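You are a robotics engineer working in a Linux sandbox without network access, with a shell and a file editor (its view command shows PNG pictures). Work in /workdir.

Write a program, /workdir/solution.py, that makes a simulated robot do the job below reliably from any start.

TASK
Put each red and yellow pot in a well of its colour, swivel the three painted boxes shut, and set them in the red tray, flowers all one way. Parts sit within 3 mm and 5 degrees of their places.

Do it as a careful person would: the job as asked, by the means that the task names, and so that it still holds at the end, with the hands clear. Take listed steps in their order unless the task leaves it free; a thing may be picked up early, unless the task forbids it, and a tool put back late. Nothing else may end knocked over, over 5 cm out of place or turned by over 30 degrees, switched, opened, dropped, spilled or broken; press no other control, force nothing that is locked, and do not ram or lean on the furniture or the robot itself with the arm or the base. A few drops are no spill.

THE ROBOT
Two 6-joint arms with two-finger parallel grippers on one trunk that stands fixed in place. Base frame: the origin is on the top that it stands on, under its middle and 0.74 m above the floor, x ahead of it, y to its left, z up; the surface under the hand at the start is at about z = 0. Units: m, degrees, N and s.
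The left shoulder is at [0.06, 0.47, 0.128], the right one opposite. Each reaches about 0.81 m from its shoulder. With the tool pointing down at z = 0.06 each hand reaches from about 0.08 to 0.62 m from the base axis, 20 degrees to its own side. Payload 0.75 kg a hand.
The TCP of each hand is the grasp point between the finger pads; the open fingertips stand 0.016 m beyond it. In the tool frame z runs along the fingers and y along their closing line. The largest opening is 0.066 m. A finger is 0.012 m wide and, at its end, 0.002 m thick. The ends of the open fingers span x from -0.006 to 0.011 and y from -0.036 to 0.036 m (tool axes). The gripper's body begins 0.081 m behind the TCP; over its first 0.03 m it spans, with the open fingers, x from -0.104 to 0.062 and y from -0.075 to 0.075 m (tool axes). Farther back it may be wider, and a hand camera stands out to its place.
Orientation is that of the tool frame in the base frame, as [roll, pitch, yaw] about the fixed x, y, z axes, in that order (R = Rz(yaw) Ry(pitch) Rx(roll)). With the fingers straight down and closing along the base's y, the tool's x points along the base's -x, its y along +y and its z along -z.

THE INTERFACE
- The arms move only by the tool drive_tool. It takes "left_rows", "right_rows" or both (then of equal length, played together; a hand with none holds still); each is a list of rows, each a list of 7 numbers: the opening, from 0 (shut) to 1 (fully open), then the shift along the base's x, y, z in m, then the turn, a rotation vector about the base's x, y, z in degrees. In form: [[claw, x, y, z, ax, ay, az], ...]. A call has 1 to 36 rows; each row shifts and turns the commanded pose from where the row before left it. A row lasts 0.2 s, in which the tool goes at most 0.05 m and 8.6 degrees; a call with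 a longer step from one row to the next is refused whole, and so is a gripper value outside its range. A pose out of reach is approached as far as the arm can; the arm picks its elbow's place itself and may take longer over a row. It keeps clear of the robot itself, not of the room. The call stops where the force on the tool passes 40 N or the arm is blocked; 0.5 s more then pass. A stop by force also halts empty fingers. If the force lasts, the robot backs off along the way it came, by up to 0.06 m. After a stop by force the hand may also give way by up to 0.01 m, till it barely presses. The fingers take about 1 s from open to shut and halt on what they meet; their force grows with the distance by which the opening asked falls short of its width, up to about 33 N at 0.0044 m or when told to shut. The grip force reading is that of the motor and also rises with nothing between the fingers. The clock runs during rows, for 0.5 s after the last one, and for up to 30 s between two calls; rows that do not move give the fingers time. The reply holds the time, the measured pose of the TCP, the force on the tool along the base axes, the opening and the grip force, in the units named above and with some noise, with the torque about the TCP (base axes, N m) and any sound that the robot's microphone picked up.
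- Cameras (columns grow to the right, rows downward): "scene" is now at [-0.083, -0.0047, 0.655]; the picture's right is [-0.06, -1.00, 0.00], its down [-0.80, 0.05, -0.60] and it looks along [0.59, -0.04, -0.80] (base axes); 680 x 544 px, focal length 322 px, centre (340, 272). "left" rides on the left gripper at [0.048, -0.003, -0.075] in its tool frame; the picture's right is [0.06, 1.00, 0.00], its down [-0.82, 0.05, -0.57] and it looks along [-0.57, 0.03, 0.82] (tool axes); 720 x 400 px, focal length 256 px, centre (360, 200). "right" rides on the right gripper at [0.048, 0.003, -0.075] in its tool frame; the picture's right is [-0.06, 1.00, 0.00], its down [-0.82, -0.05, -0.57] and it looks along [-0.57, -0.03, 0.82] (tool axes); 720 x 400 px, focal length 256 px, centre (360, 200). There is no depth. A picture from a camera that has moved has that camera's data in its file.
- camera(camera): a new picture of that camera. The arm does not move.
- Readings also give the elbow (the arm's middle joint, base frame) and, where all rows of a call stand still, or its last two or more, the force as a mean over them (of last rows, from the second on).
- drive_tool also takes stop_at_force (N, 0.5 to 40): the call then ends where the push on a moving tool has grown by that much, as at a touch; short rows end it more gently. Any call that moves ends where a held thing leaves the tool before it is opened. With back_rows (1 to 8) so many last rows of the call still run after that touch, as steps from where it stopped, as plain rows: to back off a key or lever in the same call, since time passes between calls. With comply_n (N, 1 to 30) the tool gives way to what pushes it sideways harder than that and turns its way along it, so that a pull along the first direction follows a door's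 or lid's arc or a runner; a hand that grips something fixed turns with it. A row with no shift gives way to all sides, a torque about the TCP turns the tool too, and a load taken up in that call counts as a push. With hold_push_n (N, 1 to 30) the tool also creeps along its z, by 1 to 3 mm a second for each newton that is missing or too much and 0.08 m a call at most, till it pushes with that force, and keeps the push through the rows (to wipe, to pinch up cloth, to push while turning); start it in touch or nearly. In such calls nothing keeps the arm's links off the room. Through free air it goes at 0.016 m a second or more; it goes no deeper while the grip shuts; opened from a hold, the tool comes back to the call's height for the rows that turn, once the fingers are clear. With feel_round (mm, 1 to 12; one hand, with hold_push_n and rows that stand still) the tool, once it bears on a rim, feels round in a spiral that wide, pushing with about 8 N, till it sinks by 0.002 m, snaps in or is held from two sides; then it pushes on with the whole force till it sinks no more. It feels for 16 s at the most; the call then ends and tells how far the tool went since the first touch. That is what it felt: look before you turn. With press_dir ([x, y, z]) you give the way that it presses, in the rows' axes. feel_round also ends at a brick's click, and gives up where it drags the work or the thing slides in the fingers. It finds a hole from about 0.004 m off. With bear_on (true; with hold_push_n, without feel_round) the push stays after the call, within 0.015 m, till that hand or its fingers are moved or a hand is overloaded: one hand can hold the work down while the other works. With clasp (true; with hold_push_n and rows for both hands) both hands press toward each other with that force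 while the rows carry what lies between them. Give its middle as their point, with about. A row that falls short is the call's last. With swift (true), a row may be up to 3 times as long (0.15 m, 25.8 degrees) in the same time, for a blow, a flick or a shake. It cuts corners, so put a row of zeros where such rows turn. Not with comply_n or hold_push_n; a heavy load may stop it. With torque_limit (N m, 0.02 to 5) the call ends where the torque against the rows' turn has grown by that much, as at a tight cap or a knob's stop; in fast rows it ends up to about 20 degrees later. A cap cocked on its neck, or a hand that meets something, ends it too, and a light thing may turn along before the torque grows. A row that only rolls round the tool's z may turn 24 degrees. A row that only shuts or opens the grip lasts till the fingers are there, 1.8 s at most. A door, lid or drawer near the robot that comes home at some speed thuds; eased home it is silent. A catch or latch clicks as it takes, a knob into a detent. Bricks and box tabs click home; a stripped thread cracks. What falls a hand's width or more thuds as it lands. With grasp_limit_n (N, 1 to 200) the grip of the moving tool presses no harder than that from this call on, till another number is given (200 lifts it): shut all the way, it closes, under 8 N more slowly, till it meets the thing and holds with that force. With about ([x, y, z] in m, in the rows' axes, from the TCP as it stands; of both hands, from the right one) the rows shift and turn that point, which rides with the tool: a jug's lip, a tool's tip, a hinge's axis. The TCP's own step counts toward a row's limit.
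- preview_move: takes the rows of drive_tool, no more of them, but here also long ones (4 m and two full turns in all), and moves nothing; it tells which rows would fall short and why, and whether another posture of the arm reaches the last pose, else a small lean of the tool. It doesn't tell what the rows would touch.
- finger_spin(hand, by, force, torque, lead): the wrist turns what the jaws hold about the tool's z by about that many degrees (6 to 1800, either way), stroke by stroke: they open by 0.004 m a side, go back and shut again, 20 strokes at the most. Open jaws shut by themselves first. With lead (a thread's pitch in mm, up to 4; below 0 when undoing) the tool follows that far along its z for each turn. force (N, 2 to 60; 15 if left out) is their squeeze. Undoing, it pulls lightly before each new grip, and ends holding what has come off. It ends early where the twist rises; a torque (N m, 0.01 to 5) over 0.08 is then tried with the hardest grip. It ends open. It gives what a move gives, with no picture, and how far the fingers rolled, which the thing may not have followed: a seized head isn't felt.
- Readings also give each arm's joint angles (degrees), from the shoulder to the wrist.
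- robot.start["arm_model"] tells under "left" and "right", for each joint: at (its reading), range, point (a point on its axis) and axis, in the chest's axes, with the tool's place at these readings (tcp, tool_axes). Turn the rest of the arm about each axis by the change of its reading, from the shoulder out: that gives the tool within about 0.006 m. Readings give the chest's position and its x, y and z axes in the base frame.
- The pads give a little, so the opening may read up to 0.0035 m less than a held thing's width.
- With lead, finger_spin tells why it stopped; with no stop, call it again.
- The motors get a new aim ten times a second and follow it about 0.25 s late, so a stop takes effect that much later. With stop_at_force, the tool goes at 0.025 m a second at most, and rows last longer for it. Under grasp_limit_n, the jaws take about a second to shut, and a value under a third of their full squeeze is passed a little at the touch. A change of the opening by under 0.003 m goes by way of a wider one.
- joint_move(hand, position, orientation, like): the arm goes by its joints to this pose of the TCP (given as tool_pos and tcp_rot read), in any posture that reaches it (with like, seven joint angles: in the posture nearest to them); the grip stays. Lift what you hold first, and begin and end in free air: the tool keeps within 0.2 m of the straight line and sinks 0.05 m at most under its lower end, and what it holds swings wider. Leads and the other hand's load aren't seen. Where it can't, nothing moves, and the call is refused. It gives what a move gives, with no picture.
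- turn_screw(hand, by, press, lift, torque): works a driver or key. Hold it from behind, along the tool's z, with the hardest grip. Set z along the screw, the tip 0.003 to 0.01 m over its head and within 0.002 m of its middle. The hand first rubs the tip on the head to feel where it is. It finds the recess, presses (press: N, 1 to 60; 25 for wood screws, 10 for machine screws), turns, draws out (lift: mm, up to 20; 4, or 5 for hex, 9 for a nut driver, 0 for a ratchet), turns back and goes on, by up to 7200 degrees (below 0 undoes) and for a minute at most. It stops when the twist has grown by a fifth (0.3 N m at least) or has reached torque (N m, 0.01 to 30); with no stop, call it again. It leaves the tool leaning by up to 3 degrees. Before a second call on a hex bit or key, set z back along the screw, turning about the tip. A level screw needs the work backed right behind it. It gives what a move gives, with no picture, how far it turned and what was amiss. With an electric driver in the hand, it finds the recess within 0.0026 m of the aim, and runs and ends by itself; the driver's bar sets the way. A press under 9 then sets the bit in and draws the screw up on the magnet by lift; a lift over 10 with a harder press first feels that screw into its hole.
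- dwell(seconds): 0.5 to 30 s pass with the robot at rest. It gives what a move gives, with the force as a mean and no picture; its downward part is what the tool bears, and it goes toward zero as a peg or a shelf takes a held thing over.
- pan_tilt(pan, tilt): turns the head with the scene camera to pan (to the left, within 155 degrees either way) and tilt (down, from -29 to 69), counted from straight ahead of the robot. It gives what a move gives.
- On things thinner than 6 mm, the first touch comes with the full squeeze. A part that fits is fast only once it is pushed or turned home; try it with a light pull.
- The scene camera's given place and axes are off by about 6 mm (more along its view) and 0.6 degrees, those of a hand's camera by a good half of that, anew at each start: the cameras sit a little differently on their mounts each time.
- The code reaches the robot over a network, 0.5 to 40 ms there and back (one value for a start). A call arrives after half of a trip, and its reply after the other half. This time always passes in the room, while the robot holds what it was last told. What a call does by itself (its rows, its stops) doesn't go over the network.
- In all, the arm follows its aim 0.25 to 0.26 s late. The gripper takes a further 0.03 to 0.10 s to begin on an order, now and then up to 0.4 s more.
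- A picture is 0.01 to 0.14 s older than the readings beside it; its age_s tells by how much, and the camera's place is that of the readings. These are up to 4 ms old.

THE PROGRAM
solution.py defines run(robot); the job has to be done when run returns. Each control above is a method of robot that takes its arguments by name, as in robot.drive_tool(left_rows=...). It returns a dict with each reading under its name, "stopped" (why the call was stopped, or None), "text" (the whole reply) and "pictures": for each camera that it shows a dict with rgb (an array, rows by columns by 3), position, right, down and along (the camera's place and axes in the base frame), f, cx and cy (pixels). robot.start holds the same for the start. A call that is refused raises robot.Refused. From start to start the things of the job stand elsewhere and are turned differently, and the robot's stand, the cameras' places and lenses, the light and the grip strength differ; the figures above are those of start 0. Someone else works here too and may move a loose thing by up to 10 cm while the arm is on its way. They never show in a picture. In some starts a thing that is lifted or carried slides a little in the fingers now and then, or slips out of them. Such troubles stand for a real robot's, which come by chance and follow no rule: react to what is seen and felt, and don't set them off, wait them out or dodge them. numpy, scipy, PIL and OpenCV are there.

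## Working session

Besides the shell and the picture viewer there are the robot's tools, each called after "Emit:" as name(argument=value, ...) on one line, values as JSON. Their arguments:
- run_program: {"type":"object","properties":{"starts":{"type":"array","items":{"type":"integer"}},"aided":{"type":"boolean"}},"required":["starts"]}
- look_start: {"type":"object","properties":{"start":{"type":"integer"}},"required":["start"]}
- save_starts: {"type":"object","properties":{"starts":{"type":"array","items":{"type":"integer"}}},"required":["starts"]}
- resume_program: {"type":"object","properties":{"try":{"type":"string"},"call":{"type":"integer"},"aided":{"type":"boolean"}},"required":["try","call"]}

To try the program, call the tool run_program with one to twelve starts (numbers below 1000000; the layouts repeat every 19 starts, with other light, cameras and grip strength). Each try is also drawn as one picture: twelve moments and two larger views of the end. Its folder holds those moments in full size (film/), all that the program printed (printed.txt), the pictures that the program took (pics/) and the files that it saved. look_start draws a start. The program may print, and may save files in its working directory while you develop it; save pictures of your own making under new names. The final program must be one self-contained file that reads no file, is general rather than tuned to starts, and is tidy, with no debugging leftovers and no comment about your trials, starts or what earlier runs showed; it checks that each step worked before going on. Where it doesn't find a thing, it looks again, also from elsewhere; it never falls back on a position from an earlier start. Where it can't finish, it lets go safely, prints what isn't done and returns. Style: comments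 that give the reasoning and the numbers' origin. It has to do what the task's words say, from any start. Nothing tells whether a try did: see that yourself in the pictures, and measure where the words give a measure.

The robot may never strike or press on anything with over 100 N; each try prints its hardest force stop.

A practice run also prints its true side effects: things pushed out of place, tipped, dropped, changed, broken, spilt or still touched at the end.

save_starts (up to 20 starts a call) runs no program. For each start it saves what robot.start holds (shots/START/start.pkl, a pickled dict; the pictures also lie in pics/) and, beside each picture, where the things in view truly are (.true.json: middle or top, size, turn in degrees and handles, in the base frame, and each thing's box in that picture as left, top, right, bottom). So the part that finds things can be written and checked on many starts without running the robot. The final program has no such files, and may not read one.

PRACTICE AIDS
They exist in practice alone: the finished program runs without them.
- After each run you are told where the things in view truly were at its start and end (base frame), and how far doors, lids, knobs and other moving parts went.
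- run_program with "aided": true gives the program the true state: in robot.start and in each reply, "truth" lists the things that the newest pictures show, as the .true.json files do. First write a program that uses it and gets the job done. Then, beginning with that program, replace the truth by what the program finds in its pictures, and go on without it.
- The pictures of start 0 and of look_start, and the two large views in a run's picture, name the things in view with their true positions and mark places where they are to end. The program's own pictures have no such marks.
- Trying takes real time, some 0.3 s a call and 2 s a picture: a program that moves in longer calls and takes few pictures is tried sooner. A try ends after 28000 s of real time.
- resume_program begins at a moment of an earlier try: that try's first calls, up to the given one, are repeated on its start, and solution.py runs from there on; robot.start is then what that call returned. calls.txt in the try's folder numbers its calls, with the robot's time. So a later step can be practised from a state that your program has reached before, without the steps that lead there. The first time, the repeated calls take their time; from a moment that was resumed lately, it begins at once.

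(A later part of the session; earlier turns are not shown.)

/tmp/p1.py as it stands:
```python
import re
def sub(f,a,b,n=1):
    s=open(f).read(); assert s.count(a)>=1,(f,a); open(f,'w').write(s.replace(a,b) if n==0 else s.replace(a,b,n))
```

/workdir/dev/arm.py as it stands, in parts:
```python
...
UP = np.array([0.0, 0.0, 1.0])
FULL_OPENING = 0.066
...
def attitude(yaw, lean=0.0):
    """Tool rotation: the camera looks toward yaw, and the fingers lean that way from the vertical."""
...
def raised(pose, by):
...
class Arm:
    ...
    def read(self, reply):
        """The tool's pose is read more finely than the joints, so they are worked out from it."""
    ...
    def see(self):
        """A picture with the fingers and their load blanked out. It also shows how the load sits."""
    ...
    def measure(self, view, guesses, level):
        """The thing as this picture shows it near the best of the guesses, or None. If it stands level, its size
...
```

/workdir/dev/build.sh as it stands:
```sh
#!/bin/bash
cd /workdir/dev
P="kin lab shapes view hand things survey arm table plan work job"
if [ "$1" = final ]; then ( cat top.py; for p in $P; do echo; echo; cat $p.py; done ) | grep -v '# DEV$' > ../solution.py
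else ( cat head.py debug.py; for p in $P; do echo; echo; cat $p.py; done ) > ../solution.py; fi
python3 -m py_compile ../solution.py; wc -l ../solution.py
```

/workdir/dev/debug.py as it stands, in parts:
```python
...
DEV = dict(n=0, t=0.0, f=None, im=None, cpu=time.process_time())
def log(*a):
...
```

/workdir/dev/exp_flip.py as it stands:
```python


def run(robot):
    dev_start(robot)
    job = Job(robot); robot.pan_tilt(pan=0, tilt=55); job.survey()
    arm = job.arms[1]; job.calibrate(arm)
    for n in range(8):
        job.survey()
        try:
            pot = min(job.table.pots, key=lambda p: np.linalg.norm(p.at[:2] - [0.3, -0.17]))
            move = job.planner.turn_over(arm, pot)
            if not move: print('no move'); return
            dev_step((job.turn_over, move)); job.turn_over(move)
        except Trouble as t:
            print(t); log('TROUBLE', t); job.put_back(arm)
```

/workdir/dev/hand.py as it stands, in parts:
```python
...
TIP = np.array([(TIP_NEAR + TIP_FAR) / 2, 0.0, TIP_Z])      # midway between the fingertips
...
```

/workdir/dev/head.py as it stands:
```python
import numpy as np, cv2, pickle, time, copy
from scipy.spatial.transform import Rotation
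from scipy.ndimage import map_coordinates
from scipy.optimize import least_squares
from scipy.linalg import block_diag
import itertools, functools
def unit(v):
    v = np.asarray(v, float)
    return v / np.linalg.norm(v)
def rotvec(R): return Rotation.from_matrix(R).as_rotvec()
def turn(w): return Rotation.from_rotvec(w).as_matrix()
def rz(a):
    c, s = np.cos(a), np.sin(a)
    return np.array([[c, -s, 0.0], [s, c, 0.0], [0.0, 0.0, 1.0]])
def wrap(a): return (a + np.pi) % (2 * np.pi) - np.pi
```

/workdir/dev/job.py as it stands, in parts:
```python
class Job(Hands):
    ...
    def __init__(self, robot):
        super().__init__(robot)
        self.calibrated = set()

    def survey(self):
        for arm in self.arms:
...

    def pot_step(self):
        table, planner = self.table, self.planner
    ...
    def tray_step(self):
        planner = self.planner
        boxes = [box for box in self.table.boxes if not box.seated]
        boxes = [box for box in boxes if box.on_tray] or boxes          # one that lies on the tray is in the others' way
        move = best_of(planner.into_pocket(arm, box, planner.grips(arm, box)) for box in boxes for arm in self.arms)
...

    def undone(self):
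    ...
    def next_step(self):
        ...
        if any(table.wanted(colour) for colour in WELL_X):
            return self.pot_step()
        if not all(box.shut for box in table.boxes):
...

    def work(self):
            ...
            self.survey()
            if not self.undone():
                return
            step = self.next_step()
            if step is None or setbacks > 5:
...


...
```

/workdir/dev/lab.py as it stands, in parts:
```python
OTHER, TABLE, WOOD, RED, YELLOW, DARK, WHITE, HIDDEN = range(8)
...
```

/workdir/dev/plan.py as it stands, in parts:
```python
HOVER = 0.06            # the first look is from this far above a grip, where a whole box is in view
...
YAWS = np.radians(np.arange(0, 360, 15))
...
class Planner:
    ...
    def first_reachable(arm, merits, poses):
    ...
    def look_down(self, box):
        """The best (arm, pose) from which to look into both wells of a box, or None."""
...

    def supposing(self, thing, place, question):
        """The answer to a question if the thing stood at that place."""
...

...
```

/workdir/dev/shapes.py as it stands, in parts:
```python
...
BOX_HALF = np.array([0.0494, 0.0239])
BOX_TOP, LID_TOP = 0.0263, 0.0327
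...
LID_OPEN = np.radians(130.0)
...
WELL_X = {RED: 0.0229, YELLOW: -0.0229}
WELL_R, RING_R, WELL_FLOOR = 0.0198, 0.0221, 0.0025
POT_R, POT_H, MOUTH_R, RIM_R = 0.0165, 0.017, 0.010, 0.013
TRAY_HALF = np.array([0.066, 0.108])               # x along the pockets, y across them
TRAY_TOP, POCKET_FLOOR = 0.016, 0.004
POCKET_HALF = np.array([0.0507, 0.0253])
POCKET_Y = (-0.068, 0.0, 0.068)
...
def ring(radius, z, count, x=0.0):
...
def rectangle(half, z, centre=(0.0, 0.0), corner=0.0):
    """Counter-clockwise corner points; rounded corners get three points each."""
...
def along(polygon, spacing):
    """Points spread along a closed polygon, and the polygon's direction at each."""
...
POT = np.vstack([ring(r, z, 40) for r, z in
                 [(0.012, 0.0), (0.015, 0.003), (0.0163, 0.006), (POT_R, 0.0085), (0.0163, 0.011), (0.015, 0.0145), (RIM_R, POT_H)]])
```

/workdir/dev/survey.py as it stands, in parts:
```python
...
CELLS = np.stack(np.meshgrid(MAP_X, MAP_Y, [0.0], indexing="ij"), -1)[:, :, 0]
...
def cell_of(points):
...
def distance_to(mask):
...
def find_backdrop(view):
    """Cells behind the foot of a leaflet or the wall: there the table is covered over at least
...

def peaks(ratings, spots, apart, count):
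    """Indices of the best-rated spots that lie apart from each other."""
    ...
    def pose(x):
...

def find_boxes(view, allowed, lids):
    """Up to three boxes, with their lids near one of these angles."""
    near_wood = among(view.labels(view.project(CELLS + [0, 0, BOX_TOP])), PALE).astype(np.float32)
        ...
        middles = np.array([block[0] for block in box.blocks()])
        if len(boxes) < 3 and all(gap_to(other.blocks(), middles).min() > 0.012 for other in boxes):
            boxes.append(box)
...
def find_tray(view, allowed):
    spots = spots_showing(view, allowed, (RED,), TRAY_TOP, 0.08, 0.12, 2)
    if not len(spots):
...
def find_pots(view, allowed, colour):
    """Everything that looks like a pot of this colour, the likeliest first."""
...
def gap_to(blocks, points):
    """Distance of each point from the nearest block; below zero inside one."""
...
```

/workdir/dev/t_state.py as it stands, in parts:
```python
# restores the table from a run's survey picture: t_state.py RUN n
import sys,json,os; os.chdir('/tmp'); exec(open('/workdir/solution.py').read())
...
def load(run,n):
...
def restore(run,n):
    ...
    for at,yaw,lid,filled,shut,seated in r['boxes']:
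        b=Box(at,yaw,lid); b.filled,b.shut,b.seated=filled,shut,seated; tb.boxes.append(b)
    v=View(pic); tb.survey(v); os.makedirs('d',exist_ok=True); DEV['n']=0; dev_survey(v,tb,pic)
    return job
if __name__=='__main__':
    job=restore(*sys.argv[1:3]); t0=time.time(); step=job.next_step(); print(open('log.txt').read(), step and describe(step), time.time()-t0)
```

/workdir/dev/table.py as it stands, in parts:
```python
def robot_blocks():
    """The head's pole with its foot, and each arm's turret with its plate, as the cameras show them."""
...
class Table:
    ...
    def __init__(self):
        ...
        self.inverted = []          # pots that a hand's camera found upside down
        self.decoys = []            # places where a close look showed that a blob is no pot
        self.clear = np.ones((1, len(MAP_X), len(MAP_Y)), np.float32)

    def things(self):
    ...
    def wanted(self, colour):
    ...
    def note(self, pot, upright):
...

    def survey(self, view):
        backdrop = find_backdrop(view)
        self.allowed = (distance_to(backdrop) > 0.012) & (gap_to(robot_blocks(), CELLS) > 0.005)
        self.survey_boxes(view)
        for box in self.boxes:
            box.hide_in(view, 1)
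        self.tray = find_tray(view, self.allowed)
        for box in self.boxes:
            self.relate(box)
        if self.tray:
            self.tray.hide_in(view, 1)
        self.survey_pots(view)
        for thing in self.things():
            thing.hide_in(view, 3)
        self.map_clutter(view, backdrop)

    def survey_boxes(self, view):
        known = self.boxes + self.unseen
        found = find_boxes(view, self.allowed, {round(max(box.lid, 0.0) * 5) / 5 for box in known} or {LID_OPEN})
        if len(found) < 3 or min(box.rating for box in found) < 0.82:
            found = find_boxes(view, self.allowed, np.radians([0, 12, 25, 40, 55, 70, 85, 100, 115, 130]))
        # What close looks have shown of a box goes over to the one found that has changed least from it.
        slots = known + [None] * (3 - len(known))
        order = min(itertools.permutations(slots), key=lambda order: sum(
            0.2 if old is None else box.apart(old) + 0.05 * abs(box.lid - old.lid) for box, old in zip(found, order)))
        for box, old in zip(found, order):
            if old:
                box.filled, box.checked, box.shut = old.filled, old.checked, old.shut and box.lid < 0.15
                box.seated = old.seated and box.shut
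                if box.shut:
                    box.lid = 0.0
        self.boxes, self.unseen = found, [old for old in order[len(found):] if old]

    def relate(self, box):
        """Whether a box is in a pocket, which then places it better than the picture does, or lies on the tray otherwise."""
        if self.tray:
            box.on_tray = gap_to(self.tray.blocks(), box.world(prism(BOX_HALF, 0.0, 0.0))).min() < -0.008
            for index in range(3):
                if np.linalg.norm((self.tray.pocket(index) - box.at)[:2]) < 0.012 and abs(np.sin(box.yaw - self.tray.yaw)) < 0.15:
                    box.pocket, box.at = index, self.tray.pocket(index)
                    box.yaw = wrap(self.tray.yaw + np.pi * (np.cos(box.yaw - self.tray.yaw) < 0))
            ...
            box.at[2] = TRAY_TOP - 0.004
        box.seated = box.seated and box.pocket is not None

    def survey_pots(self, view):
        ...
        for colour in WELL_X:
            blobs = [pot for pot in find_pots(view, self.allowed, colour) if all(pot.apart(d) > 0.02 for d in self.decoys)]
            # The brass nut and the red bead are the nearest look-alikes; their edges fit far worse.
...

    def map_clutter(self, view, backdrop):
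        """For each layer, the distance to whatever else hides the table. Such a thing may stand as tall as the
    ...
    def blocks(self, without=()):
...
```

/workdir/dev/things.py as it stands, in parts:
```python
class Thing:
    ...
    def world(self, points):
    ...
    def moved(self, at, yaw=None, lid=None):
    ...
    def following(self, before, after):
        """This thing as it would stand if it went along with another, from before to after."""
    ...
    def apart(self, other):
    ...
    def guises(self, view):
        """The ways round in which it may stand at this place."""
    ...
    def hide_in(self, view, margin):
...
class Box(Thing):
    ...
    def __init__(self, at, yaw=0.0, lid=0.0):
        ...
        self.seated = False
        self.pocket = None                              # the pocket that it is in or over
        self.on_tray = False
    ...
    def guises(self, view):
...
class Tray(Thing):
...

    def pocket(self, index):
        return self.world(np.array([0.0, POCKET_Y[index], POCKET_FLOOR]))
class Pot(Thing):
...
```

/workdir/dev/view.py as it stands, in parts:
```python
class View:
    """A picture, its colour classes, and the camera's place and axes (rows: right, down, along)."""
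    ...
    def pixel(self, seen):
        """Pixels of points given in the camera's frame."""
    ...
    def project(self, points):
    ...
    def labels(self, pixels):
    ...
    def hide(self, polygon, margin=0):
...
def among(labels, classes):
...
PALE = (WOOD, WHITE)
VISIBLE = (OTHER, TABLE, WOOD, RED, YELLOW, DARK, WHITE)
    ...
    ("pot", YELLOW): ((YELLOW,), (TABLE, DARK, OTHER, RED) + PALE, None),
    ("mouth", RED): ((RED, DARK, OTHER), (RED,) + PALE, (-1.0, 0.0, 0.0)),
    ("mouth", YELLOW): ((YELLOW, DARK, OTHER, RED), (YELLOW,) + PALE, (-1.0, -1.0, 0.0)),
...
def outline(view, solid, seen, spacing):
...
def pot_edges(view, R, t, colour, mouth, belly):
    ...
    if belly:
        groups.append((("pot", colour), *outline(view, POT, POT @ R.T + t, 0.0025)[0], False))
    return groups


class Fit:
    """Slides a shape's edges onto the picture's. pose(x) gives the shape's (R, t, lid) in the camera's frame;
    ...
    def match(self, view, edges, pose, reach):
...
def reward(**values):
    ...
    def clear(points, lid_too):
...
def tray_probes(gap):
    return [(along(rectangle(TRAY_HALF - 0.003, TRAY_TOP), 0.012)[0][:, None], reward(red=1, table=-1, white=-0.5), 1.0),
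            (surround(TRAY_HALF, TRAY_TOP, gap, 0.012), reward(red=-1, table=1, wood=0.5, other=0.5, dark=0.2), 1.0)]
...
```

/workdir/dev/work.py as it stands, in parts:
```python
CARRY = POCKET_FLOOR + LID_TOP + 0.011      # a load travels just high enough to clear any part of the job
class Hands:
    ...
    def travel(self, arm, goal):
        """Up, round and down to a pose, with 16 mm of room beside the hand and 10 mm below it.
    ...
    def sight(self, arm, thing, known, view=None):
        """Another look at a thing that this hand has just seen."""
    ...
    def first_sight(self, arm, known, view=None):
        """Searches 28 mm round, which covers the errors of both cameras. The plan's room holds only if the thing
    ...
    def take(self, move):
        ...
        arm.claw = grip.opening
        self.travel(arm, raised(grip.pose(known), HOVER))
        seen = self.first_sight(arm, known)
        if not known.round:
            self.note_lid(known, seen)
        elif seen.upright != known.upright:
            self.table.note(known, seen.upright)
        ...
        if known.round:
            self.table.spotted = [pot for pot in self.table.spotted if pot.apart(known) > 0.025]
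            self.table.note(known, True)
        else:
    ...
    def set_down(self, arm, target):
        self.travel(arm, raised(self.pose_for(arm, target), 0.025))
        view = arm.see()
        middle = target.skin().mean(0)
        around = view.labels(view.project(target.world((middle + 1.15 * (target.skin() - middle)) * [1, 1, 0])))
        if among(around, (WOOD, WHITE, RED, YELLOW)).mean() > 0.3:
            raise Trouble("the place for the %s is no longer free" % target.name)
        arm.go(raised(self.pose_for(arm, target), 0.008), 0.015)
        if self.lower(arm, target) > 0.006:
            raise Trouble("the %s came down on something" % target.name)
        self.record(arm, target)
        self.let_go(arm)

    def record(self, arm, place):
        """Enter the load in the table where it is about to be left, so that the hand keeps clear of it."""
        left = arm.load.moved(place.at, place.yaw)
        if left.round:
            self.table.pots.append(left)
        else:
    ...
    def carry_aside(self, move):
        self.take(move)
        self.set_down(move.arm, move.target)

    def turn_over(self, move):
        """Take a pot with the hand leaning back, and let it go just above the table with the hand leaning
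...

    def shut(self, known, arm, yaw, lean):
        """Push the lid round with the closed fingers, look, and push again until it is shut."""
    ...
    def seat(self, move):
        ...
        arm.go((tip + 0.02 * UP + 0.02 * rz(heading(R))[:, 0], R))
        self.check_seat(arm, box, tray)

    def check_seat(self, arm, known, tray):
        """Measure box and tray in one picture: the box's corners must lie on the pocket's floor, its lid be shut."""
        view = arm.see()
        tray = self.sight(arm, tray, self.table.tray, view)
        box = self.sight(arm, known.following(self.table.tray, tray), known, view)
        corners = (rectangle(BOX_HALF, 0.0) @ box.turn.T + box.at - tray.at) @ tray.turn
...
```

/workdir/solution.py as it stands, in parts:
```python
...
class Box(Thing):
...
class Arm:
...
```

```bash
cd /workdir/runs; for s in 0 4 5; do grep SURVEY 010_start$s/log.txt | tail -2 | cut -c1-260; done; grep -h "ON RIM\|seat check\|wells False" 010_*/log.txt | cut -c1-100; cd ..; python3 - <<'E'
import cv2,glob,numpy as np
ims=[]
for s in (0,4,5):
    n=[l for l in open(f'/workdir/runs/010_start{s}/log.txt') if 'SURVEY' in l][-1].split('#')[1].split()[0]
    im=cv2.imread(f'/workdir/runs/010_start{s}/d/{int(n):03d}.jpg'); ims.append(cv2.resize(im[200:400,200:440],None,fx=2,fy=2,interpolation=cv2.INTER_CUBIC))
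cv2.imwrite('/workdir/v/a.png',np.hstack(ims))
E
```

```text
  409 SURVEY #80 cpu 51 b(179,14,-71,l0RYS|1.00 0.88) b(327,-76,151,l0RYST|0.85 0.61) b(360,-17,151,l0RYST|0.83 0.60) t(327,-76,-29|0.89 0.82)
  455 SURVEY #89 cpu 54 b(296,-135,153,l0RYS|0.86 0.84) b(366,-19,151,l0RYS|0.84 0.64) b(335,-77,151,l0RYS|0.83 0.62)
  165 SURVEY #35 cpu 26 b(224,1,175,l132Y|0.98 0.78) b(448,353,-37,l132R|0.93 0.74) b(434,-174,-8,l129RY|0.93 0.73) r(458,12|1.00 0.86) t(388,128,-91|1.00 0.72)
  207 SURVEY #42 cpu 30 b(223,1,174,l132RY|0.98 0.80) b(434,-174,-8,l129RY|0.94 0.73) b(448,353,-36,l132R|0.93 0.73) t(388,128,-91|1.00 0.72)
  497 SURVEY #92 cpu 72 b(209,-48,-154,l0RYS|1.00 0.85) b(187,97,-74,l0RYST|0.82 0.95) b(252,116,-74,l0RYST|0.75 0.85) t(252,116,-74|1.00 0.81)
  537 SURVEY #99 cpu 79 b(187,98,-74,l0RYST|0.82 0.95) b(313,134,-85,l11RY|0.73 0.52) t(252,116,-74|0.92 0.75)
  293   wells False
  340 seat check [3.2 3.3 3.4 3.3] [0.5 1. ] [-180.     0.3]
  370 seat check [3.1 3.9 3.8 3.1] [ 0.9 -0.6] [179.7   0.7]
  438 ON RIM 0
  451 seat check [4.  4.2 2.9 2.8] [ 1.3 -0.3] [-179.9    0.6]
  386 seat check [2.9 3.1 3.2 3. ] [ 1.1 -1.1] [ 0.3 -0.3]
  413 ON RIM 0
  428 seat check [2.9 3.  3.1 3. ] [2.  0.1] [0.1 0. ]
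  466 seat check [2.6 2.8 3.2 2.9] [-1.2  0.5] [-0.4  0.8]
  378 seat check [3.9 3.6 3.6 4. ] [1.1 0.8] [-0.1 -0.2]
  415 ON RIM 0
  427 seat check [4.4 3.5 3.3 4.2] [-1.  -0.1] [-0.  -0.1]
  533 seat check [4.7 4.3 4.2 4.6] [ 0.9 -0.4] [ 0.3 -0.1]
```

View /workdir/v/a.png

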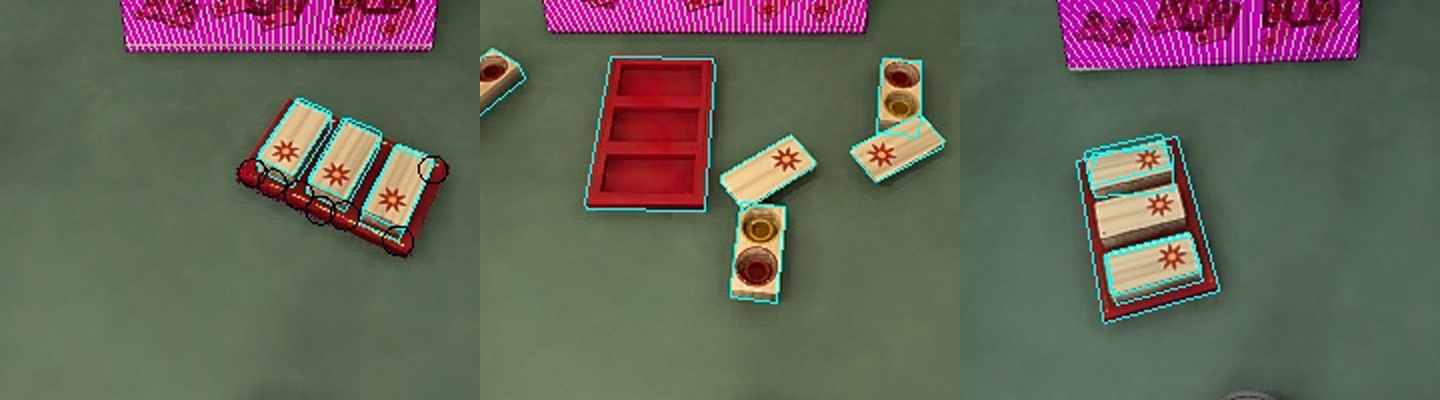

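```bash
cd /workdir/dev; cat > /tmp/e.py <<'E'
exec(open('/tmp/p1.py').read())
sub('survey.py','''def find_boxes(view, allowed, lids):
    """Up to three boxes, with their lids near one of these angles."""''','''def find_boxes(view, allowed, lids, count):
    """Up to so many boxes, with their lids near one of these angles."""''')
sub('survey.py','if len(boxes) < 3 and','if len(boxes) < count and')
sub('survey.py','(RED,), TRAY_TOP, 0.08, 0.12, 2)','(RED,), TRAY_TOP, 0.08, 0.08, 2)')
sub('view.py','reward(red=1, table=-1, white=-0.5), 1.0),','reward(red=1, wood=0.2, dark=0.2, table=-1), 1.0),')
sub('things.py','''        self.pocket = None  ''','''        self.confirmed = False                          # seen seated since a hand was last among the pockets
        self.pocket = None  ''')
sub('things.py','''    def pocket(self, index):''','''    def walls(self):
        """Its rim and dividers, for a hand that reaches into a pocket."""
        end, side = (TRAY_HALF[0] - POCKET_HALF[0]) / 2, (POCKET_Y[2] - 2 * POCKET_HALF[1]) / 2
        walls = [((s * (TRAY_HALF[0] - end), 0.0), (end, TRAY_HALF[1])) for s in (-1, 1)]
        walls += [((0.0, s * POCKET_Y[2] / 2), (TRAY_HALF[0], side)) for s in (-3, -1, 1, 3)]
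        return [(self.world(np.r_[middle, 0.0]), self.yaw, np.array(half), 0.0, TRAY_TOP) for middle, half in walls]

    def pocket(self, index):''')
s=open('table.py').read(); i=s.index('    def survey(self'); j=s.index('    def relate(')
s=s[:i]+'''    def survey(self, view):
        backdrop = find_backdrop(view)
        self.allowed = (distance_to(backdrop) > 0.012) & (gap_to(robot_blocks(), CELLS) > 0.005)
        self.survey_boxes(view, self.survey_tray(view))
        if self.tray:
            self.tray.hide_in(view, 1)
        self.survey_pots(view)
        self.unswept = ~swept(view)
        for thing in self.things():
            thing.hide_in(view, 3)
        self.map_clutter(view, backdrop)

    def survey_tray(self, view):
        """Finds the tray, and returns the boxes that were left in its pockets and whose lids still show there."""
        before, self.tray = self.tray, find_tray(view, self.allowed)
        if not (before and self.tray):
            return []
        self.tray.yaw = wrap(self.tray.yaw + np.pi * (np.cos(self.tray.yaw - before.yaw) < 0))
        lid = np.vstack([along(rectangle(BOX_HALF - inset, LID_TOP), 0.008)[0] for inset in (0.004, 0.010)])
        stayed = []
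        for box in self.boxes:
            there = box.following(before, self.tray)
            if box.pocket is not None and box.shut and among(view.labels(view.project(there.world(lid))), PALE).mean() > 0.7:
                stayed.append(box)
                box.at, box.yaw = there.at, there.yaw
        return stayed

    def survey_boxes(self, view, stayed):
        for box in stayed:
            box.hide_in(view, 1)
        known, count = [box for box in self.boxes + self.unseen if box not in stayed], 3 - len(stayed)
        found = find_boxes(view, self.allowed, {round(max(box.lid, 0.0) * 5) / 5 for box in known} or {LID_OPEN}, count) if count else []
        if len(found) < count or any(box.rating < 0.82 for box in found):
            found = find_boxes(view, self.allowed, np.radians([0, 12, 25, 40, 55, 70, 85, 100, 115, 130]), count)
        # What close looks have shown of a box goes over to the one found that has changed least from it.
        slots = known + [None] * (count - len(known))
        order = min(itertools.permutations(slots), key=lambda order: sum(
            0.2 if old is None else box.apart(old) + 0.05 * abs(box.lid - old.lid) for box, old in zip(found, order)))
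        for box, old in zip(found, order):
            if old:
                box.filled, box.checked, box.shut = old.filled, old.checked, old.shut and box.lid < 0.15
                if box.shut:
                    box.lid = 0.0
            box.hide_in(view, 1)
            self.relate(box)
        self.boxes, self.unseen = stayed + found, [old for old in order[len(found):] if old]

'''+s[j:]
s=s.replace('''        box.seated = box.seated and box.pocket is not None
''','')
s=s.replace('''        self.decoys = []            # places where a close look showed that a blob is no pot
''','''        self.searched = np.zeros(CELLS.shape[:2], bool)     # cells that a hand's camera has searched for pots
''')
s=s.replace('''[pot for pot in find_pots(view, self.allowed, colour) if all(pot.apart(d) > 0.02 for d in self.decoys)]''','find_pots(view, self.allowed, colour)')
s=s.replace('''    def map_clutter(''','''    def missing(self, colour):
        return self.wanted(colour) - sum(pot.colour == colour for pot in self.pots)

    def hiding_place(self, near):
        """The likeliest place that is left for a missing pot, or None: a blob of its colour or a patch of table that
        no camera has seen, best by a box or by the places given."""
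        bodies = [block for thing in self.things() for block in thing.blocks()[:1]] + robot_blocks()
        hidden = self.unswept & self.allowed & (gap_to(bodies, CELLS) > 0.013) & (self.clear[0] > 0.008)
        size = cv2.blur((hidden & ~self.searched).astype(np.float32), (7, 7))
        for blob in self.doubtful:
            if self.missing(blob.colour) > 0:
                hidden[cell_of(blob.at)], size[cell_of(blob.at)] = True, 1.0 + blob.rating
        reach = np.minimum(*(np.linalg.norm(CELLS - [0.06, y, 0.0], axis=2) for y in (-0.47, 0.47)))
        away = gap_to([block for box in self.boxes for block in box.blocks()] + [block for thing in near for block in thing.blocks()], CELLS)
        merit = np.where(hidden & ~self.searched & (size > 0.08) & (reach < 0.66) & (CELLS[..., 0] > 0.0),
                         size - 15 * np.maximum(away, 0), -np.inf)
        return CELLS[np.unravel_index(merit.argmax(), merit.shape)] if merit.max() > -np.inf else None

    def map_clutter(''')
open('table.py','w').write(s)
sub('survey.py','''def peaks(''','''def swept(view):
    """Cells where no pot stands, because it would cover cloth that the picture shows."""
    return cv2.blur((view.labels(view.project(CELLS + [0, 0, POT_H / 2])) == TABLE).astype(np.float32), (5, 5)) > 0.2


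def peaks(''')
sub('plan.py','''    def supposing(''','''    def look_at(self, spot):
        """The (arm, pose) from which most of a pot at this spot would show past the boxes, or None."""
        pot = ring(0.012, POT_H / 2, 8) + spot
        views = list(itertools.product(YAWS, (0.0, 0.06, 0.12, 0.17), (0.055, 0.08)))
        poses = [(spot + z * UP - back * rz(yaw)[:, 0], attitude(yaw, 0.25 * (back > 0.1))) for yaw, back, z in views]
        options = []
        for arm in self.arms:
            rays = np.array([tip + R @ (arm.mount - TIP) for tip, R in poses])[:, None] - pot
            blocked = np.zeros(rays.shape[:2], bool)
            for z in (0.012, 0.019, BOX_TOP, 0.03, LID_TOP):
                crossings = (pot + rays * (z - POT_H / 2) / rays[..., 2:]) * [1, 1, 0]
                blocked |= gap_to([box.blocks()[int(z > BOX_TOP)] for box in self.table.boxes], crossings) < 0.002
            merits = self.merits(arm, poses, FULL_OPENING, self.table.blocks()) - 2 * blocked.mean(1) - [back for _, back, _ in views]
            k = self.first_reachable(arm, merits, poses)
            if k is not None:
                options.append((merits[k], arm, poses[k]))
        return max(options, key=lambda option: option[0])[1:] if options else None

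    def supposing(''')
sub('work.py','''    def shut(self''','''    def hunt(self, spot, arm, pose):
        """Look for missing pots round a spot. The nearest box, if it shows, sets the picture right."""
        table = self.table
        arm.claw = FULL_OPENING
        self.travel(arm, pose)
        view = arm.see()
        nearest = min(table.boxes, key=lambda box: gap_to(box.blocks(), spot))
        try:
            seen = self.first_sight(arm, nearest, view)
        except Trouble:
            seen = nearest
        for thing in table.things():
            (seen if thing is nearest else thing).hide_in(view, 3 if thing is nearest else 8)
        near = table.allowed & (np.linalg.norm(CELLS - spot, axis=2) < 0.12)
        table.searched |= near & swept(view)
        for colour in (colour for colour in WELL_X if table.missing(colour) > 0):
            for blob in find_pots(view, near, colour)[:2]:
                pot = arm.measure(view, blob.guises(view), level=True)
                log("  blob", blob.at * 1000, "%.2f %.2f" % (blob.rating, blob.share), pot)  # DEV
                if pot:
                    table.spotted.append(Pot(pot.at * [1, 1, 0] + nearest.at - seen.at, colour))
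                    break

    def shut(self''')
sub('work.py','''        self.check_seat(arm, box, tray)

    def check_seat(self, arm, known, tray):
        """Measure box and tray in one picture: the box's corners must lie on the pocket's floor, its lid be shut."""
        view = arm.see()
        tray = self.sight(arm, tray, self.table.tray, view)
''','''        view = arm.see()
        self.check_seat(arm, view, box, self.sight(arm, tray, self.table.tray, view))

    def look_over(self, known, arm, pose):
        arm.claw = FULL_OPENING
        self.travel(arm, pose)
        view = arm.see()
        self.check_seat(arm, view, known, self.first_sight(arm, self.table.tray, view))

    def check_seat(self, arm, view, known, tray):
        """Measure box and tray in one picture: the box's corners must lie on the pocket's floor, its lid be shut."""
        known.confirmed, known.seated = True, False
''')
sub('work.py','''        self.take(move)
        tray, target = self.approach(move, (CARRY,''','''        self.take(move)
        for box in self.table.boxes:
            box.confirmed = False
        tray, target = self.approach(move, (CARRY,''')
sub('work.py','''        left = arm.load.moved(place.at, place.yaw)
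''','''        left = arm.load.moved(place.at, place.yaw)
        left.confirmed = False
''')
sub('work.py','''        self.travel(arm, raised(grip.pose(known), HOVER))
        seen = self.first_sight(arm, known)
''','''        self.travel(arm, raised(grip.pose(known), HOVER))
        if known.round:
            self.table.spotted = [pot for pot in self.table.spotted if pot.apart(known) > 0.025]
        seen = self.first_sight(arm, known)
''')
sub('work.py','''            self.table.spotted = [pot for pot in self.table.spotted if pot.apart(known) > 0.025]
            self.table.note(known, True)''','''            self.table.note(known, True)''')
sub('job.py','''    def pot_step(self):''','''    def hunt_step(self):
        table = self.table
        while any(table.missing(colour) > 0 for colour in WELL_X):
            spot = table.hiding_place(self.dropped)
            if spot is None:
                return None
            table.searched |= np.linalg.norm(CELLS - spot, axis=2) < 0.02
            look = self.planner.look_at(spot)
            if look:
                return self.hunt, spot, *look
        return None

    def pot_step(self):''')
sub('job.py','''            return self.pot_step()''','''            return self.hunt_step() or self.pot_step()''')
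sub('job.py','''        self.calibrated = set()
''','''        self.calibrated = set()
        self.dropped = []       # where pots have slipped out of a hand
''')
sub('job.py','''        boxes = [box for box in self.table.boxes if not box.seated]
''','''        # A box that came into a pocket unchecked is looked at first; the others once more at the very end.
        for box in self.table.boxes:
            due = not box.seated or all(other.seated for other in self.table.boxes)
            look = box.pocket is not None and not box.confirmed and due and planner.look_down(box)
            if look:
                return self.look_over, box, *look
        boxes = [box for box in self.table.boxes if not box.seated]
''')
sub('job.py','''            if not self.undone():
                return
''','')
sub('t_state.py',"b.filled,b.shut,b.seated=filled,shut,seated; tb.boxes.append(b)\n    v=View(pic); tb.survey(v);","b.filled,b.shut,b.seated=filled,shut,seated; tb.boxes.append(b)\n    v=View(pic); tb.allowed=distance_to(find_backdrop(v))>0.012; tb.tray=find_tray(v,tb.allowed)\n    for b in tb.boxes: tb.relate(b)\n    tb.survey(v);")
E
python3 /tmp/e.py && ./build.sh && for a in "010_start0 89" "010_start5 99" "010_start4 42" "010_start2 1" ; do python3 t_state.py $a; done; grep -n "SURVEY" ../runs/010_start2/log.txt | tail -1 | cut -c1-30;  grep -B6 -A6 "wells False" ../runs/010_start2/log.txt | cut -c1-150
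```

```text
2004 ../solution.py
    0 SURVEY #1 cpu 1 b(294,-137,152,l0RYS|0.00 0.00) b(359,-18,152,l0RYS|0.00 0.00) b(327,-77,152,l0RYS|0.00 0.00) t(327,-77,-28|0.89 0.44)
 look_over [ 294.3 -137.3] right  0.009751558303833008
    0 SURVEY #1 cpu 6 b(186,98,-74,l0RYST|0.00 0.00) b(313,134,-85,l11RY|0.73 0.52) t(252,117,-74|0.94 0.41)
 None 0.00011610984802246094
    0 SURVEY #1 cpu 3 b(223,1,174,l132RY|0.98 0.80) b(434,-174,-8,l129RY|0.94 0.73) b(448,353,-36,l132R|0.93 0.73) t(388,128,-91|1.00 0.72)
 hunt [ 0.3 -0.   0. ] right  0.1333916187286377
    0 SURVEY #1 cpu 2 b(180,207,-93,l130|0.98 0.69) b(155,-275,7,l126|0.97 0.64) b(483,283,-135,l129|0.94 0.61) r(368,-307|1.00 0.93) r(310,-128|1.00 0.86) r(409,-20|1.00 0.81) y(91,-84|1.00 0.96) y(185,-18|1.00 0.91) y(224,-354|1.00 1.00) t(304,35,-1|1.00 0.75)
 fill right red pot (368,-307)->(178,-272) merit 2.46 grip x0 z8 yaw 30 lean 0 open 48 0.6935629844665527
433:  474 SURVEY #92 cpu 52 b(
```

```bash
cd /workdir/runs; grep -B6 -A3 "wells False" 010_start*/log.txt | cut -c1-170; grep -h "in well" 010_*/log.txt | awk '{$1="";print}' | sed 's/in well//' | cut -c1-26 | paste - - - - | head -30
```

```text
010_start0/log.txt-  293   fit #58 box share 0.96 n 306 [ 429.9 -300.5  -95.6  130.2    0.4    0.2   -0.     0.2    0.1    0.1]
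010_start0/log.txt-  293 offset [ 4.2 -4.3 -0.4] -0.0
010_start0/log.txt-  293   fit #58 red pot share 1.00 n 24 [ 423.7 -321.8    0.     0.     1.8   -0.5    0.4    3.7    4.1    5.7]
010_start0/log.txt-  293 in well [-1.  -0.1 -2.1] 0.6553890088496804
010_start0/log.txt-  293   wells True
010_start0/log.txt-  293   fit #58 yellow pot share 0.58 n 14 [ 428.8 -275.2   -0.     0.     2.1    0.2   -0.5    5.     5.     5.7]
010_start0/log.txt:  293   wells False
010_start0/log.txt-  293 travel right [ 439.4 -157.6   61.6] yaw 160 room 0.016 z [83. 75. 65.]
010_start0/log.txt-  296   drive 5 [-0.5  1.7 -1.3] [-0.  -0.1 -0.  -0.4  0.2  0.5] sag [ 0.3 -0.4 -0.4  0.2 -0.6 -0. ]
010_start0/log.txt-  296   fit #59 box share 0.94 n 85 [ 429.1 -298.8  -95.6  129.7   -0.1    0.3    0.     0.3    0.2    0.4]
  [-0.2 0.6 -2.1] 0.464419	  [-0.8 -0.9 -1.5] 0.44178	  [-2.2 -0.5 -0.9] 0.29731	  [-0.2 -0.5 -1.8] 0.71603
  [-0.1 0.1 -2.3] 0.967536	  [-0.1 1.1 -1.3] 0.263318	  [-2.3 -1.7 -2.9] 0.33981	  [ 0.1 -1.9 -2.6] 0.42592
  [-1. 2.6 -3.4] 0.7505720	  [-1.3 0.9 -2.6] 0.811000	  [-1. -0.1 -2.1] 0.655389	  [ 1.2 0.1 -1.8] 0.879641
  [ 0.4 1. -3.9] 1.4466758	  [ 0.1 0.2 -1.1] 1.059195	  [ 1. -1.8 -2.1] 1.485641	  [ 0.8 1.9 -0.7] 0.767827
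  [ 2.3 -1.6 -0.6] 0.93428	  [ 1.4 1.2 -2.3] 0.669939	  [ 0.2 0.1 -1.4] 0.422798	  [ 1.6 1.2 -3.4] 0.511257
  [-0.7 1.8 -3.9] 1.265081	  [ 2.9 -1.5 -1.1] 1.06422	  [ 1.7 -0.9 -0.9] 0.18657	  [ 1.8 1. -2.7] 0.8006550
  [-0. -0. -2.8] 0.9989755	  [ 1.6 -0.1 -1.1] 0.67014	  [ 0.5 0.4 -3.8] 0.164125	  [-1.5 -0.8 -0.8] 0.16823
  [-0.8 -1.3 -3. ] 1.70933	  [-0.8 0.3 -3.9] 0.364827	  [-1.1 1.6 -2.4] 0.958403	  [ 2.2 -0.7 -2.8] 1.28415
  [-1. 1.3 -1.7] 0.6883311	  [-0.6 -0.6 -3.3] 0.88546	  [-0.6 -1.1 -3.4] 0.34775	  [ 0.2 0.5 -3.2] 0.518639
  [-3.2 1.2 -2.4] 1.216600	  [-4.1 1.5 -3.2] 0.197805	  [ 0.4 0.1 -2.2] 1.271058	  [ 2.9 -0.5 -3.2] 0.50279
```

```bash
cd /workdir/dev; cat > t_hand.py <<'E'
import sys,json,os,re,glob; os.chdir('/tmp'); exec(open('/workdir/solution.py').read())
class Rb: pass
_A={}
def hand(run,n):
    """arm and view as they were at picture n"""
    r=pickle.load(open(f'/workdir/runs/{run}/d/{int(n):03d}.pkl','rb')); pic=dict(r['pic'],rgb=cv2.imdecode(r['png'],1))
    if r['side'] not in _A:
        rb=Rb(); rb.start=pickle.load(open('/workdir/shots/0/start.pkl','rb')); _A[r['side']]=Arm(rb,r['side'])
    a=copy.copy(_A[r['side']]); a.q,a.error,a.doubt,a.opening,a.mount,a.optics=r['q'],r['error'].copy(),r['doubt'],r['opening'],r['mount'],r['optics']; a.shift=np.zeros(3)
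    tip,R=a.pose(); a.shift=r['place']-(tip+R@(a.mount-TIP))
    v=View(pic,r['place'],r['axes'])
    for side in (-1,1): v.hide(v.pixel((finger_outline(a.opening,side)-a.mount)@a.optics.T),4)
    os.makedirs('d',exist_ok=True); DEV['n']=int(n); DEV['im']=np.ascontiguousarray(pic['rgb'][...,::-1]).copy(); DEV['name']='/tmp/d/%03d'%int(n)
    return a,v,r
def fits(run):
    for l in open(f'/workdir/runs/{run}/log.txt'):
        m=re.match(r'\s*\d+\s+fit #(\d+) (.*) share (\S+) n (\d+) \[(.*)\]',l)
        if m: yield int(m[1]),m[2],float(m[3]),int(m[4]),np.array(m[5].split(),float)
E
cat > /tmp/e.py <<'E'
exec(open('/tmp/p1.py').read())
sub('shapes.py','0.0165, 0.017, 0.010, 0.013','0.0165, 0.017, 0.0098, 0.013')
sub('view.py','''        groups.append((("pot", colour), *outline(view, POT, POT @ R.T + t, 0.0025)[0], False))
''','''        groups.append((("pot", colour), *outline(view, POT, POT @ R.T + t, 0.0025)[0], False))
    else:
        groups.append((("lip", colour), *along(ring(RIM_R, POT_H, 24), 0.0034), False))
''')
sub('view.py','''    ("mouth", RED)''','''    ("lip", RED): ((RED,) + PALE, VISIBLE, (1.0, 0.0, 0.0)),
    ("lip", YELLOW): ((YELLOW,) + PALE, VISIBLE, (1.0, 1.0, 0.0)),
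    ("mouth", RED)''')
E
python3 /tmp/e.py; ./build.sh; cat > /tmp/t.py <<'E'
exec(open('/workdir/dev/t_hand.py').read())
res=[]; F=[]
oF=Fit.__init__
def nF(self,*a): oF(self,*a); F.append(self)
Fit.__init__=nF
for run in ['010_start0','010_start2','010_start4','010_start5','009_start7']:
    L=list(fits(run))
    for n,name,sh,k,x in L:
        if name=='box' and x[3]>100 and k>200:
            a,v,r=hand(run,n)
            if r['load'] or a.opening<0.06: continue
            b=a.measure(v,[Box(np.r_[x[:2]/1000,0],np.radians(x[2]),np.radians(x[3]))],True) or a.measure(v,[g for _,g in likely(v,Box(np.r_[x[:2]/1000,0],np.radians(x[2]),np.radians(x[3])),.028,.1,4)],True)
            if b is None: continue
            for c in WELL_X:
                ok=Hands.holds_pot(a,v,b,c); f=F[-1]
                res.append((f.share,f.found,ok,run,n,c,f.x[4]*1000))
res.sort()
print(' '.join('%.2f/%d%s'%(r[0],r[1],'+' if r[2] else '') for r in res))
print([r[3:6] for r in res if 0.3<r[0]<0.75]); print(np.mean([r[6] for r in res if r[2]]),np.std([r[6] for r in res if r[2]]))
E
python3 /tmp/t.py
```

```text
2008 ../solution.py
0.00/0 0.00/0 0.00/0 0.12/6 0.12/6 0.15/7 0.17/8 0.17/8 0.21/10 0.21/10 0.21/10 0.21/10 0.21/10 0.21/10 0.21/10 0.21/10 0.23/11 0.23/11 0.23/11 0.23/11 0.24/11 0.25/12 0.25/12 0.25/12 0.25/12 0.27/13 0.27/13 0.27/13 0.27/13 0.29/14 0.29/14 0.29/14 0.29/14 0.29/14 0.31/15 0.31/15 0.33/16 0.33/16 0.33/16 0.35/17 0.35/17 0.35/17 0.38/18 0.38/18 0.38/18 0.40/19 0.44/21 0.67/32+ 0.77/37+ 0.81/39+ 0.83/40+ 0.88/42+ 0.88/42+ 0.90/43+ 0.92/44+ 0.92/44+ 0.92/44+ 0.96/46+ 0.96/46+ 0.96/46+ 0.96/46+ 0.97/32+ 0.97/34+ 0.98/47+ 0.98/47+ 0.98/47+ 0.98/47+ 0.98/47+ 0.98/47+ 0.98/47+ 0.98/47+ 1.00/48+ 1.00/48+ 1.00/48+ 1.00/48+ 1.00/48+ 1.00/48+ 1.00/48+ 1.00/48+ 1.00/48+ 1.00/48+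 1.00/48+ 1.00/48+ 1.00/48+ 1.00/48+ 1.00/48+ 1.00/48+ 1.00/48+ 1.00/48+ 1.00/48+ 1.00/48+ 1.00/48+ 1.00/48+ 1.00/48+ 1.00/48+ 1.00/48+ 1.00/48+ 1.00/48+ 1.00/48+ 1.00/48+ 1.00/48+ 1.00/48+ 1.00/48+ 1.00/48+ 1.00/48+ 1.00/48+
[('010_start4', 6, 3), ('010_start5', 5, 4), ('010_start0', 5, 4), ('010_start4', 2, 3), ('010_start4', 3, 4), ('009_start7', 5, 3), ('010_start2', 2, 3), ('010_start2', 3, 4), ('009_start7', 5, 4), ('010_start2', 3, 3), ('010_start2', 37, 3), ('009_start7', 3, 4), ('010_start2', 30, 3), ('010_start2', 54, 3)]
1.2489175779599155 0.5779374405845155
```

```bash
cd /workdir/dev; ./build.sh; cat exp_flip.py >> ../solution.py
```

```text
2008 ../solution.py
```

Emit:
run_program(starts=[2,7], aided=true)

```text
start 2: the program ran to its end; ended at 169 s after 101 calls; force stops 0; side effects: none; picture: runs/011_start2/film.png
truly, at the start (base frame, m): red gift tray middle [0.307, 0.034, 0.008], turned -90.0 degrees; painted pine box middle [0.179, 0.211, 0.013], turned -92.0 degrees; yellow pot middle [0.227, -0.363, 0.009], turned -24.0 degrees; red pot middle [0.313, -0.132, 0.009], turned -106.0 degrees; painted pine box middle [0.489, 0.29, 0.013], turned -135.0 degrees; yellow pot middle [0.185, -0.02, 0.009], turned 177.0 degrees; red pot middle [0.413, -0.021, 0.009], turned 57.0 degrees; painted pine box middle [0.158, -0.284, 0.013], turned 6.0 degrees; yellow pot middle [0.089, -0.089, 0.009], turned 69.0 degrees; red pot middle [0.374, -0.315, 0.009], turned 28.0 degrees; gift set leaflet middle [0.559, -0.012, 0.133], turned -89.0 degrees; painted swivel lid middle [0.185, 0.3, 0.03], turned to 130.0 degrees (shut 0.0, open 135.0); brass top nut middle [0.248, -0.43, 0.023], turned -90.0 degrees; painted swivel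 lid middle [0.069, -0.29, 0.03], turned to 130.0 degrees (shut 0.0, open 135.0); painted swivel lid middle [0.553, 0.35, 0.03], turned to 130.0 degrees (shut 0.0, open 135.0); short lamp arm middle [0.338, -0.515, 0.012], turned -88.0 degrees
truly, at the end (base frame, m): red gift tray middle [0.307, 0.034, 0.008], turned -90.0 degrees; painted pine box middle [0.179, 0.211, 0.013], turned -92.0 degrees; yellow pot middle [0.227, -0.363, 0.009], turned -24.0 degrees; red pot middle [0.333, -0.21, 0.017], turned -94.0 degrees; painted pine box middle [0.489, 0.29, 0.013], turned -135.0 degrees; yellow pot middle [0.185, -0.02, 0.009], turned 177.0 degrees; red pot middle [0.413, -0.021, 0.009], turned 57.0 degrees; painted pine box middle [0.158, -0.284, 0.013], turned 6.0 degrees; yellow pot middle [0.089, -0.089, 0.009], turned 69.0 degrees; red pot middle [0.374, -0.315, 0.009], turned 28.0 degrees; brass top nut middle [0.248, -0.43, 0.023], turned -90.0 degrees; painted swivel lid middle [0.069, -0.29, 0.03], turned to 130.0 degrees (shut 0.0, open 135.0); gift set leaflet middle [0.559, -0.012, 0.133], turned -89.0 degrees; short lamp arm middle [0.338, -0.515, 0.012], turned -88.0 degrees; painted swivel lid middle [0.185, 0.3, 0.03], turned to 130.0 degrees (shut 0.0, open 135.0); green bead middle [0.243, -0.505, 0.028], turned -90.0 degrees
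truly, parts that move: painted swivel lid turns from 0 (shut) to 135 (open) degrees: 130 at the start, 130 to 130 on the way, 130 at the end; painted swivel lid turns from 0 (shut) to 135 (open) degrees: 130 at the start, 130 to 130 on the way, 130 at the end; painted swivel lid turns from 0 (shut) to 135 (open) degrees: 130 at the start, 130 to 130 on the way, 130 at the end; painted swivel lid turns from 0 (shut) to 135 (open) degrees: 130 at the start, 130 to 130 on the way, 130 at the end
the right arm cannot reach a pose
the right arm cannot reach a pose
the right arm cannot reach a pose
the red pot is not where it was
the red pot is not where it was
the red pot is not where it was

start 7: the program ran to its end; ended at 227 s after 123 calls; force stops 0; side effects: none; picture: runs/011_start7/film.png
truly, at the start (base frame, m): red gift tray middle [0.289, 0.088, 0.008], turned -102.0 degrees; painted pine box middle [0.208, 0.324, 0.013], turned -119.0 degrees; yellow pot middle [0.479, 0.002, 0.009], turned 127.0 degrees; red pot middle [0.3, -0.144, 0.009], turned -145.0 degrees; painted pine box middle [0.44, 0.306, 0.013], turned 108.0 degrees; yellow pot middle [0.542, -0.232, 0.009], turned 77.0 degrees; red pot middle [0.146, -0.295, 0.009], turned -145.0 degrees; painted pine box middle [0.407, -0.19, 0.013], turned -57.0 degrees; yellow pot middle [0.074, -0.075, 0.009], turned -54.0 degrees; red pot middle [0.124, -0.197, 0.009], turned 171.0 degrees; painted swivel lid middle [0.362, -0.115, 0.03], turned to 130.0 degrees (shut 0.0, open 135.0); painted swivel lid middle [0.465, 0.221, 0.03], turned to 130.0 degrees (shut 0.0, open 135.0); painted swivel lid middle [0.253, 0.4, 0.03], turned to 130.0 degrees (shut 0.0, open 135.0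); brass top nut middle [0.298, -0.38, 0.023], turned -90.0 degrees; gift set leaflet middle [0.635, 0.07, 0.133], turned -90.0 degrees; green bead middle [0.293, -0.455, 0.028], turned -90.0 degrees
truly, at the end (base frame, m): red gift tray middle [0.289, 0.088, 0.008], turned -102.0 degrees; painted pine box middle [0.208, 0.324, 0.013], turned -119.0 degrees; yellow pot middle [0.479, 0.002, 0.009], turned 127.0 degrees; red pot middle [0.311, -0.243, 0.009], turned -140.0 degrees; painted pine box middle [0.44, 0.306, 0.013], turned 108.0 degrees; yellow pot middle [0.542, -0.232, 0.009], turned 77.0 degrees; red pot middle [0.146, -0.295, 0.009], turned -145.0 degrees; painted pine box middle [0.407, -0.19, 0.013], turned -57.0 degrees; yellow pot middle [0.074, -0.075, 0.009], turned -54.0 degrees; red pot middle [0.124, -0.197, 0.009], turned 171.0 degrees; painted swivel lid middle [0.362, -0.115, 0.03], turned to 130.0 degrees (shut 0.0, open 135.0); brass top nut middle [0.298, -0.38, 0.023], turned -90.0 degrees; green bead middle [0.293, -0.455, 0.028], turned -90.0 degrees; painted swivel lid middle [0.253, 0.4, 0.03], turned to 130.0 degrees (shut 0.0, open 135.0); short lamp arm middle [0.388, -0.465, 0.012], turned -88.0 degrees; long lamp arm middle [0.463, -0.475, 0.012], turned -88.0 degrees
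truly, parts that move: painted swivel lid turns from 0 (shut) to 135 (open) degrees: 130 at the start, 130 to 130 on the way, 130 at the end; painted swivel lid turns from 0 (shut) to 135 (open) degrees: 130 at the start, 130 to 130 on the way, 130 at the end; painted swivel lid turns from 0 (shut) to 135 (open) degrees: 130 at the start, 130 to 130 on the way, 130 at the end; painted swivel lid turns from 0 (shut) to 135 (open) degrees: 130 at the start, 130 to 130 on the way, 130 at the end
the red pot is not where it was
the right arm cannot reach a pose
the right arm cannot reach a pose
the right arm cannot reach a pose
the right arm cannot reach a pose
the right arm cannot reach a pose
the right arm cannot reach a pose
the right arm cannot reach a pose
```

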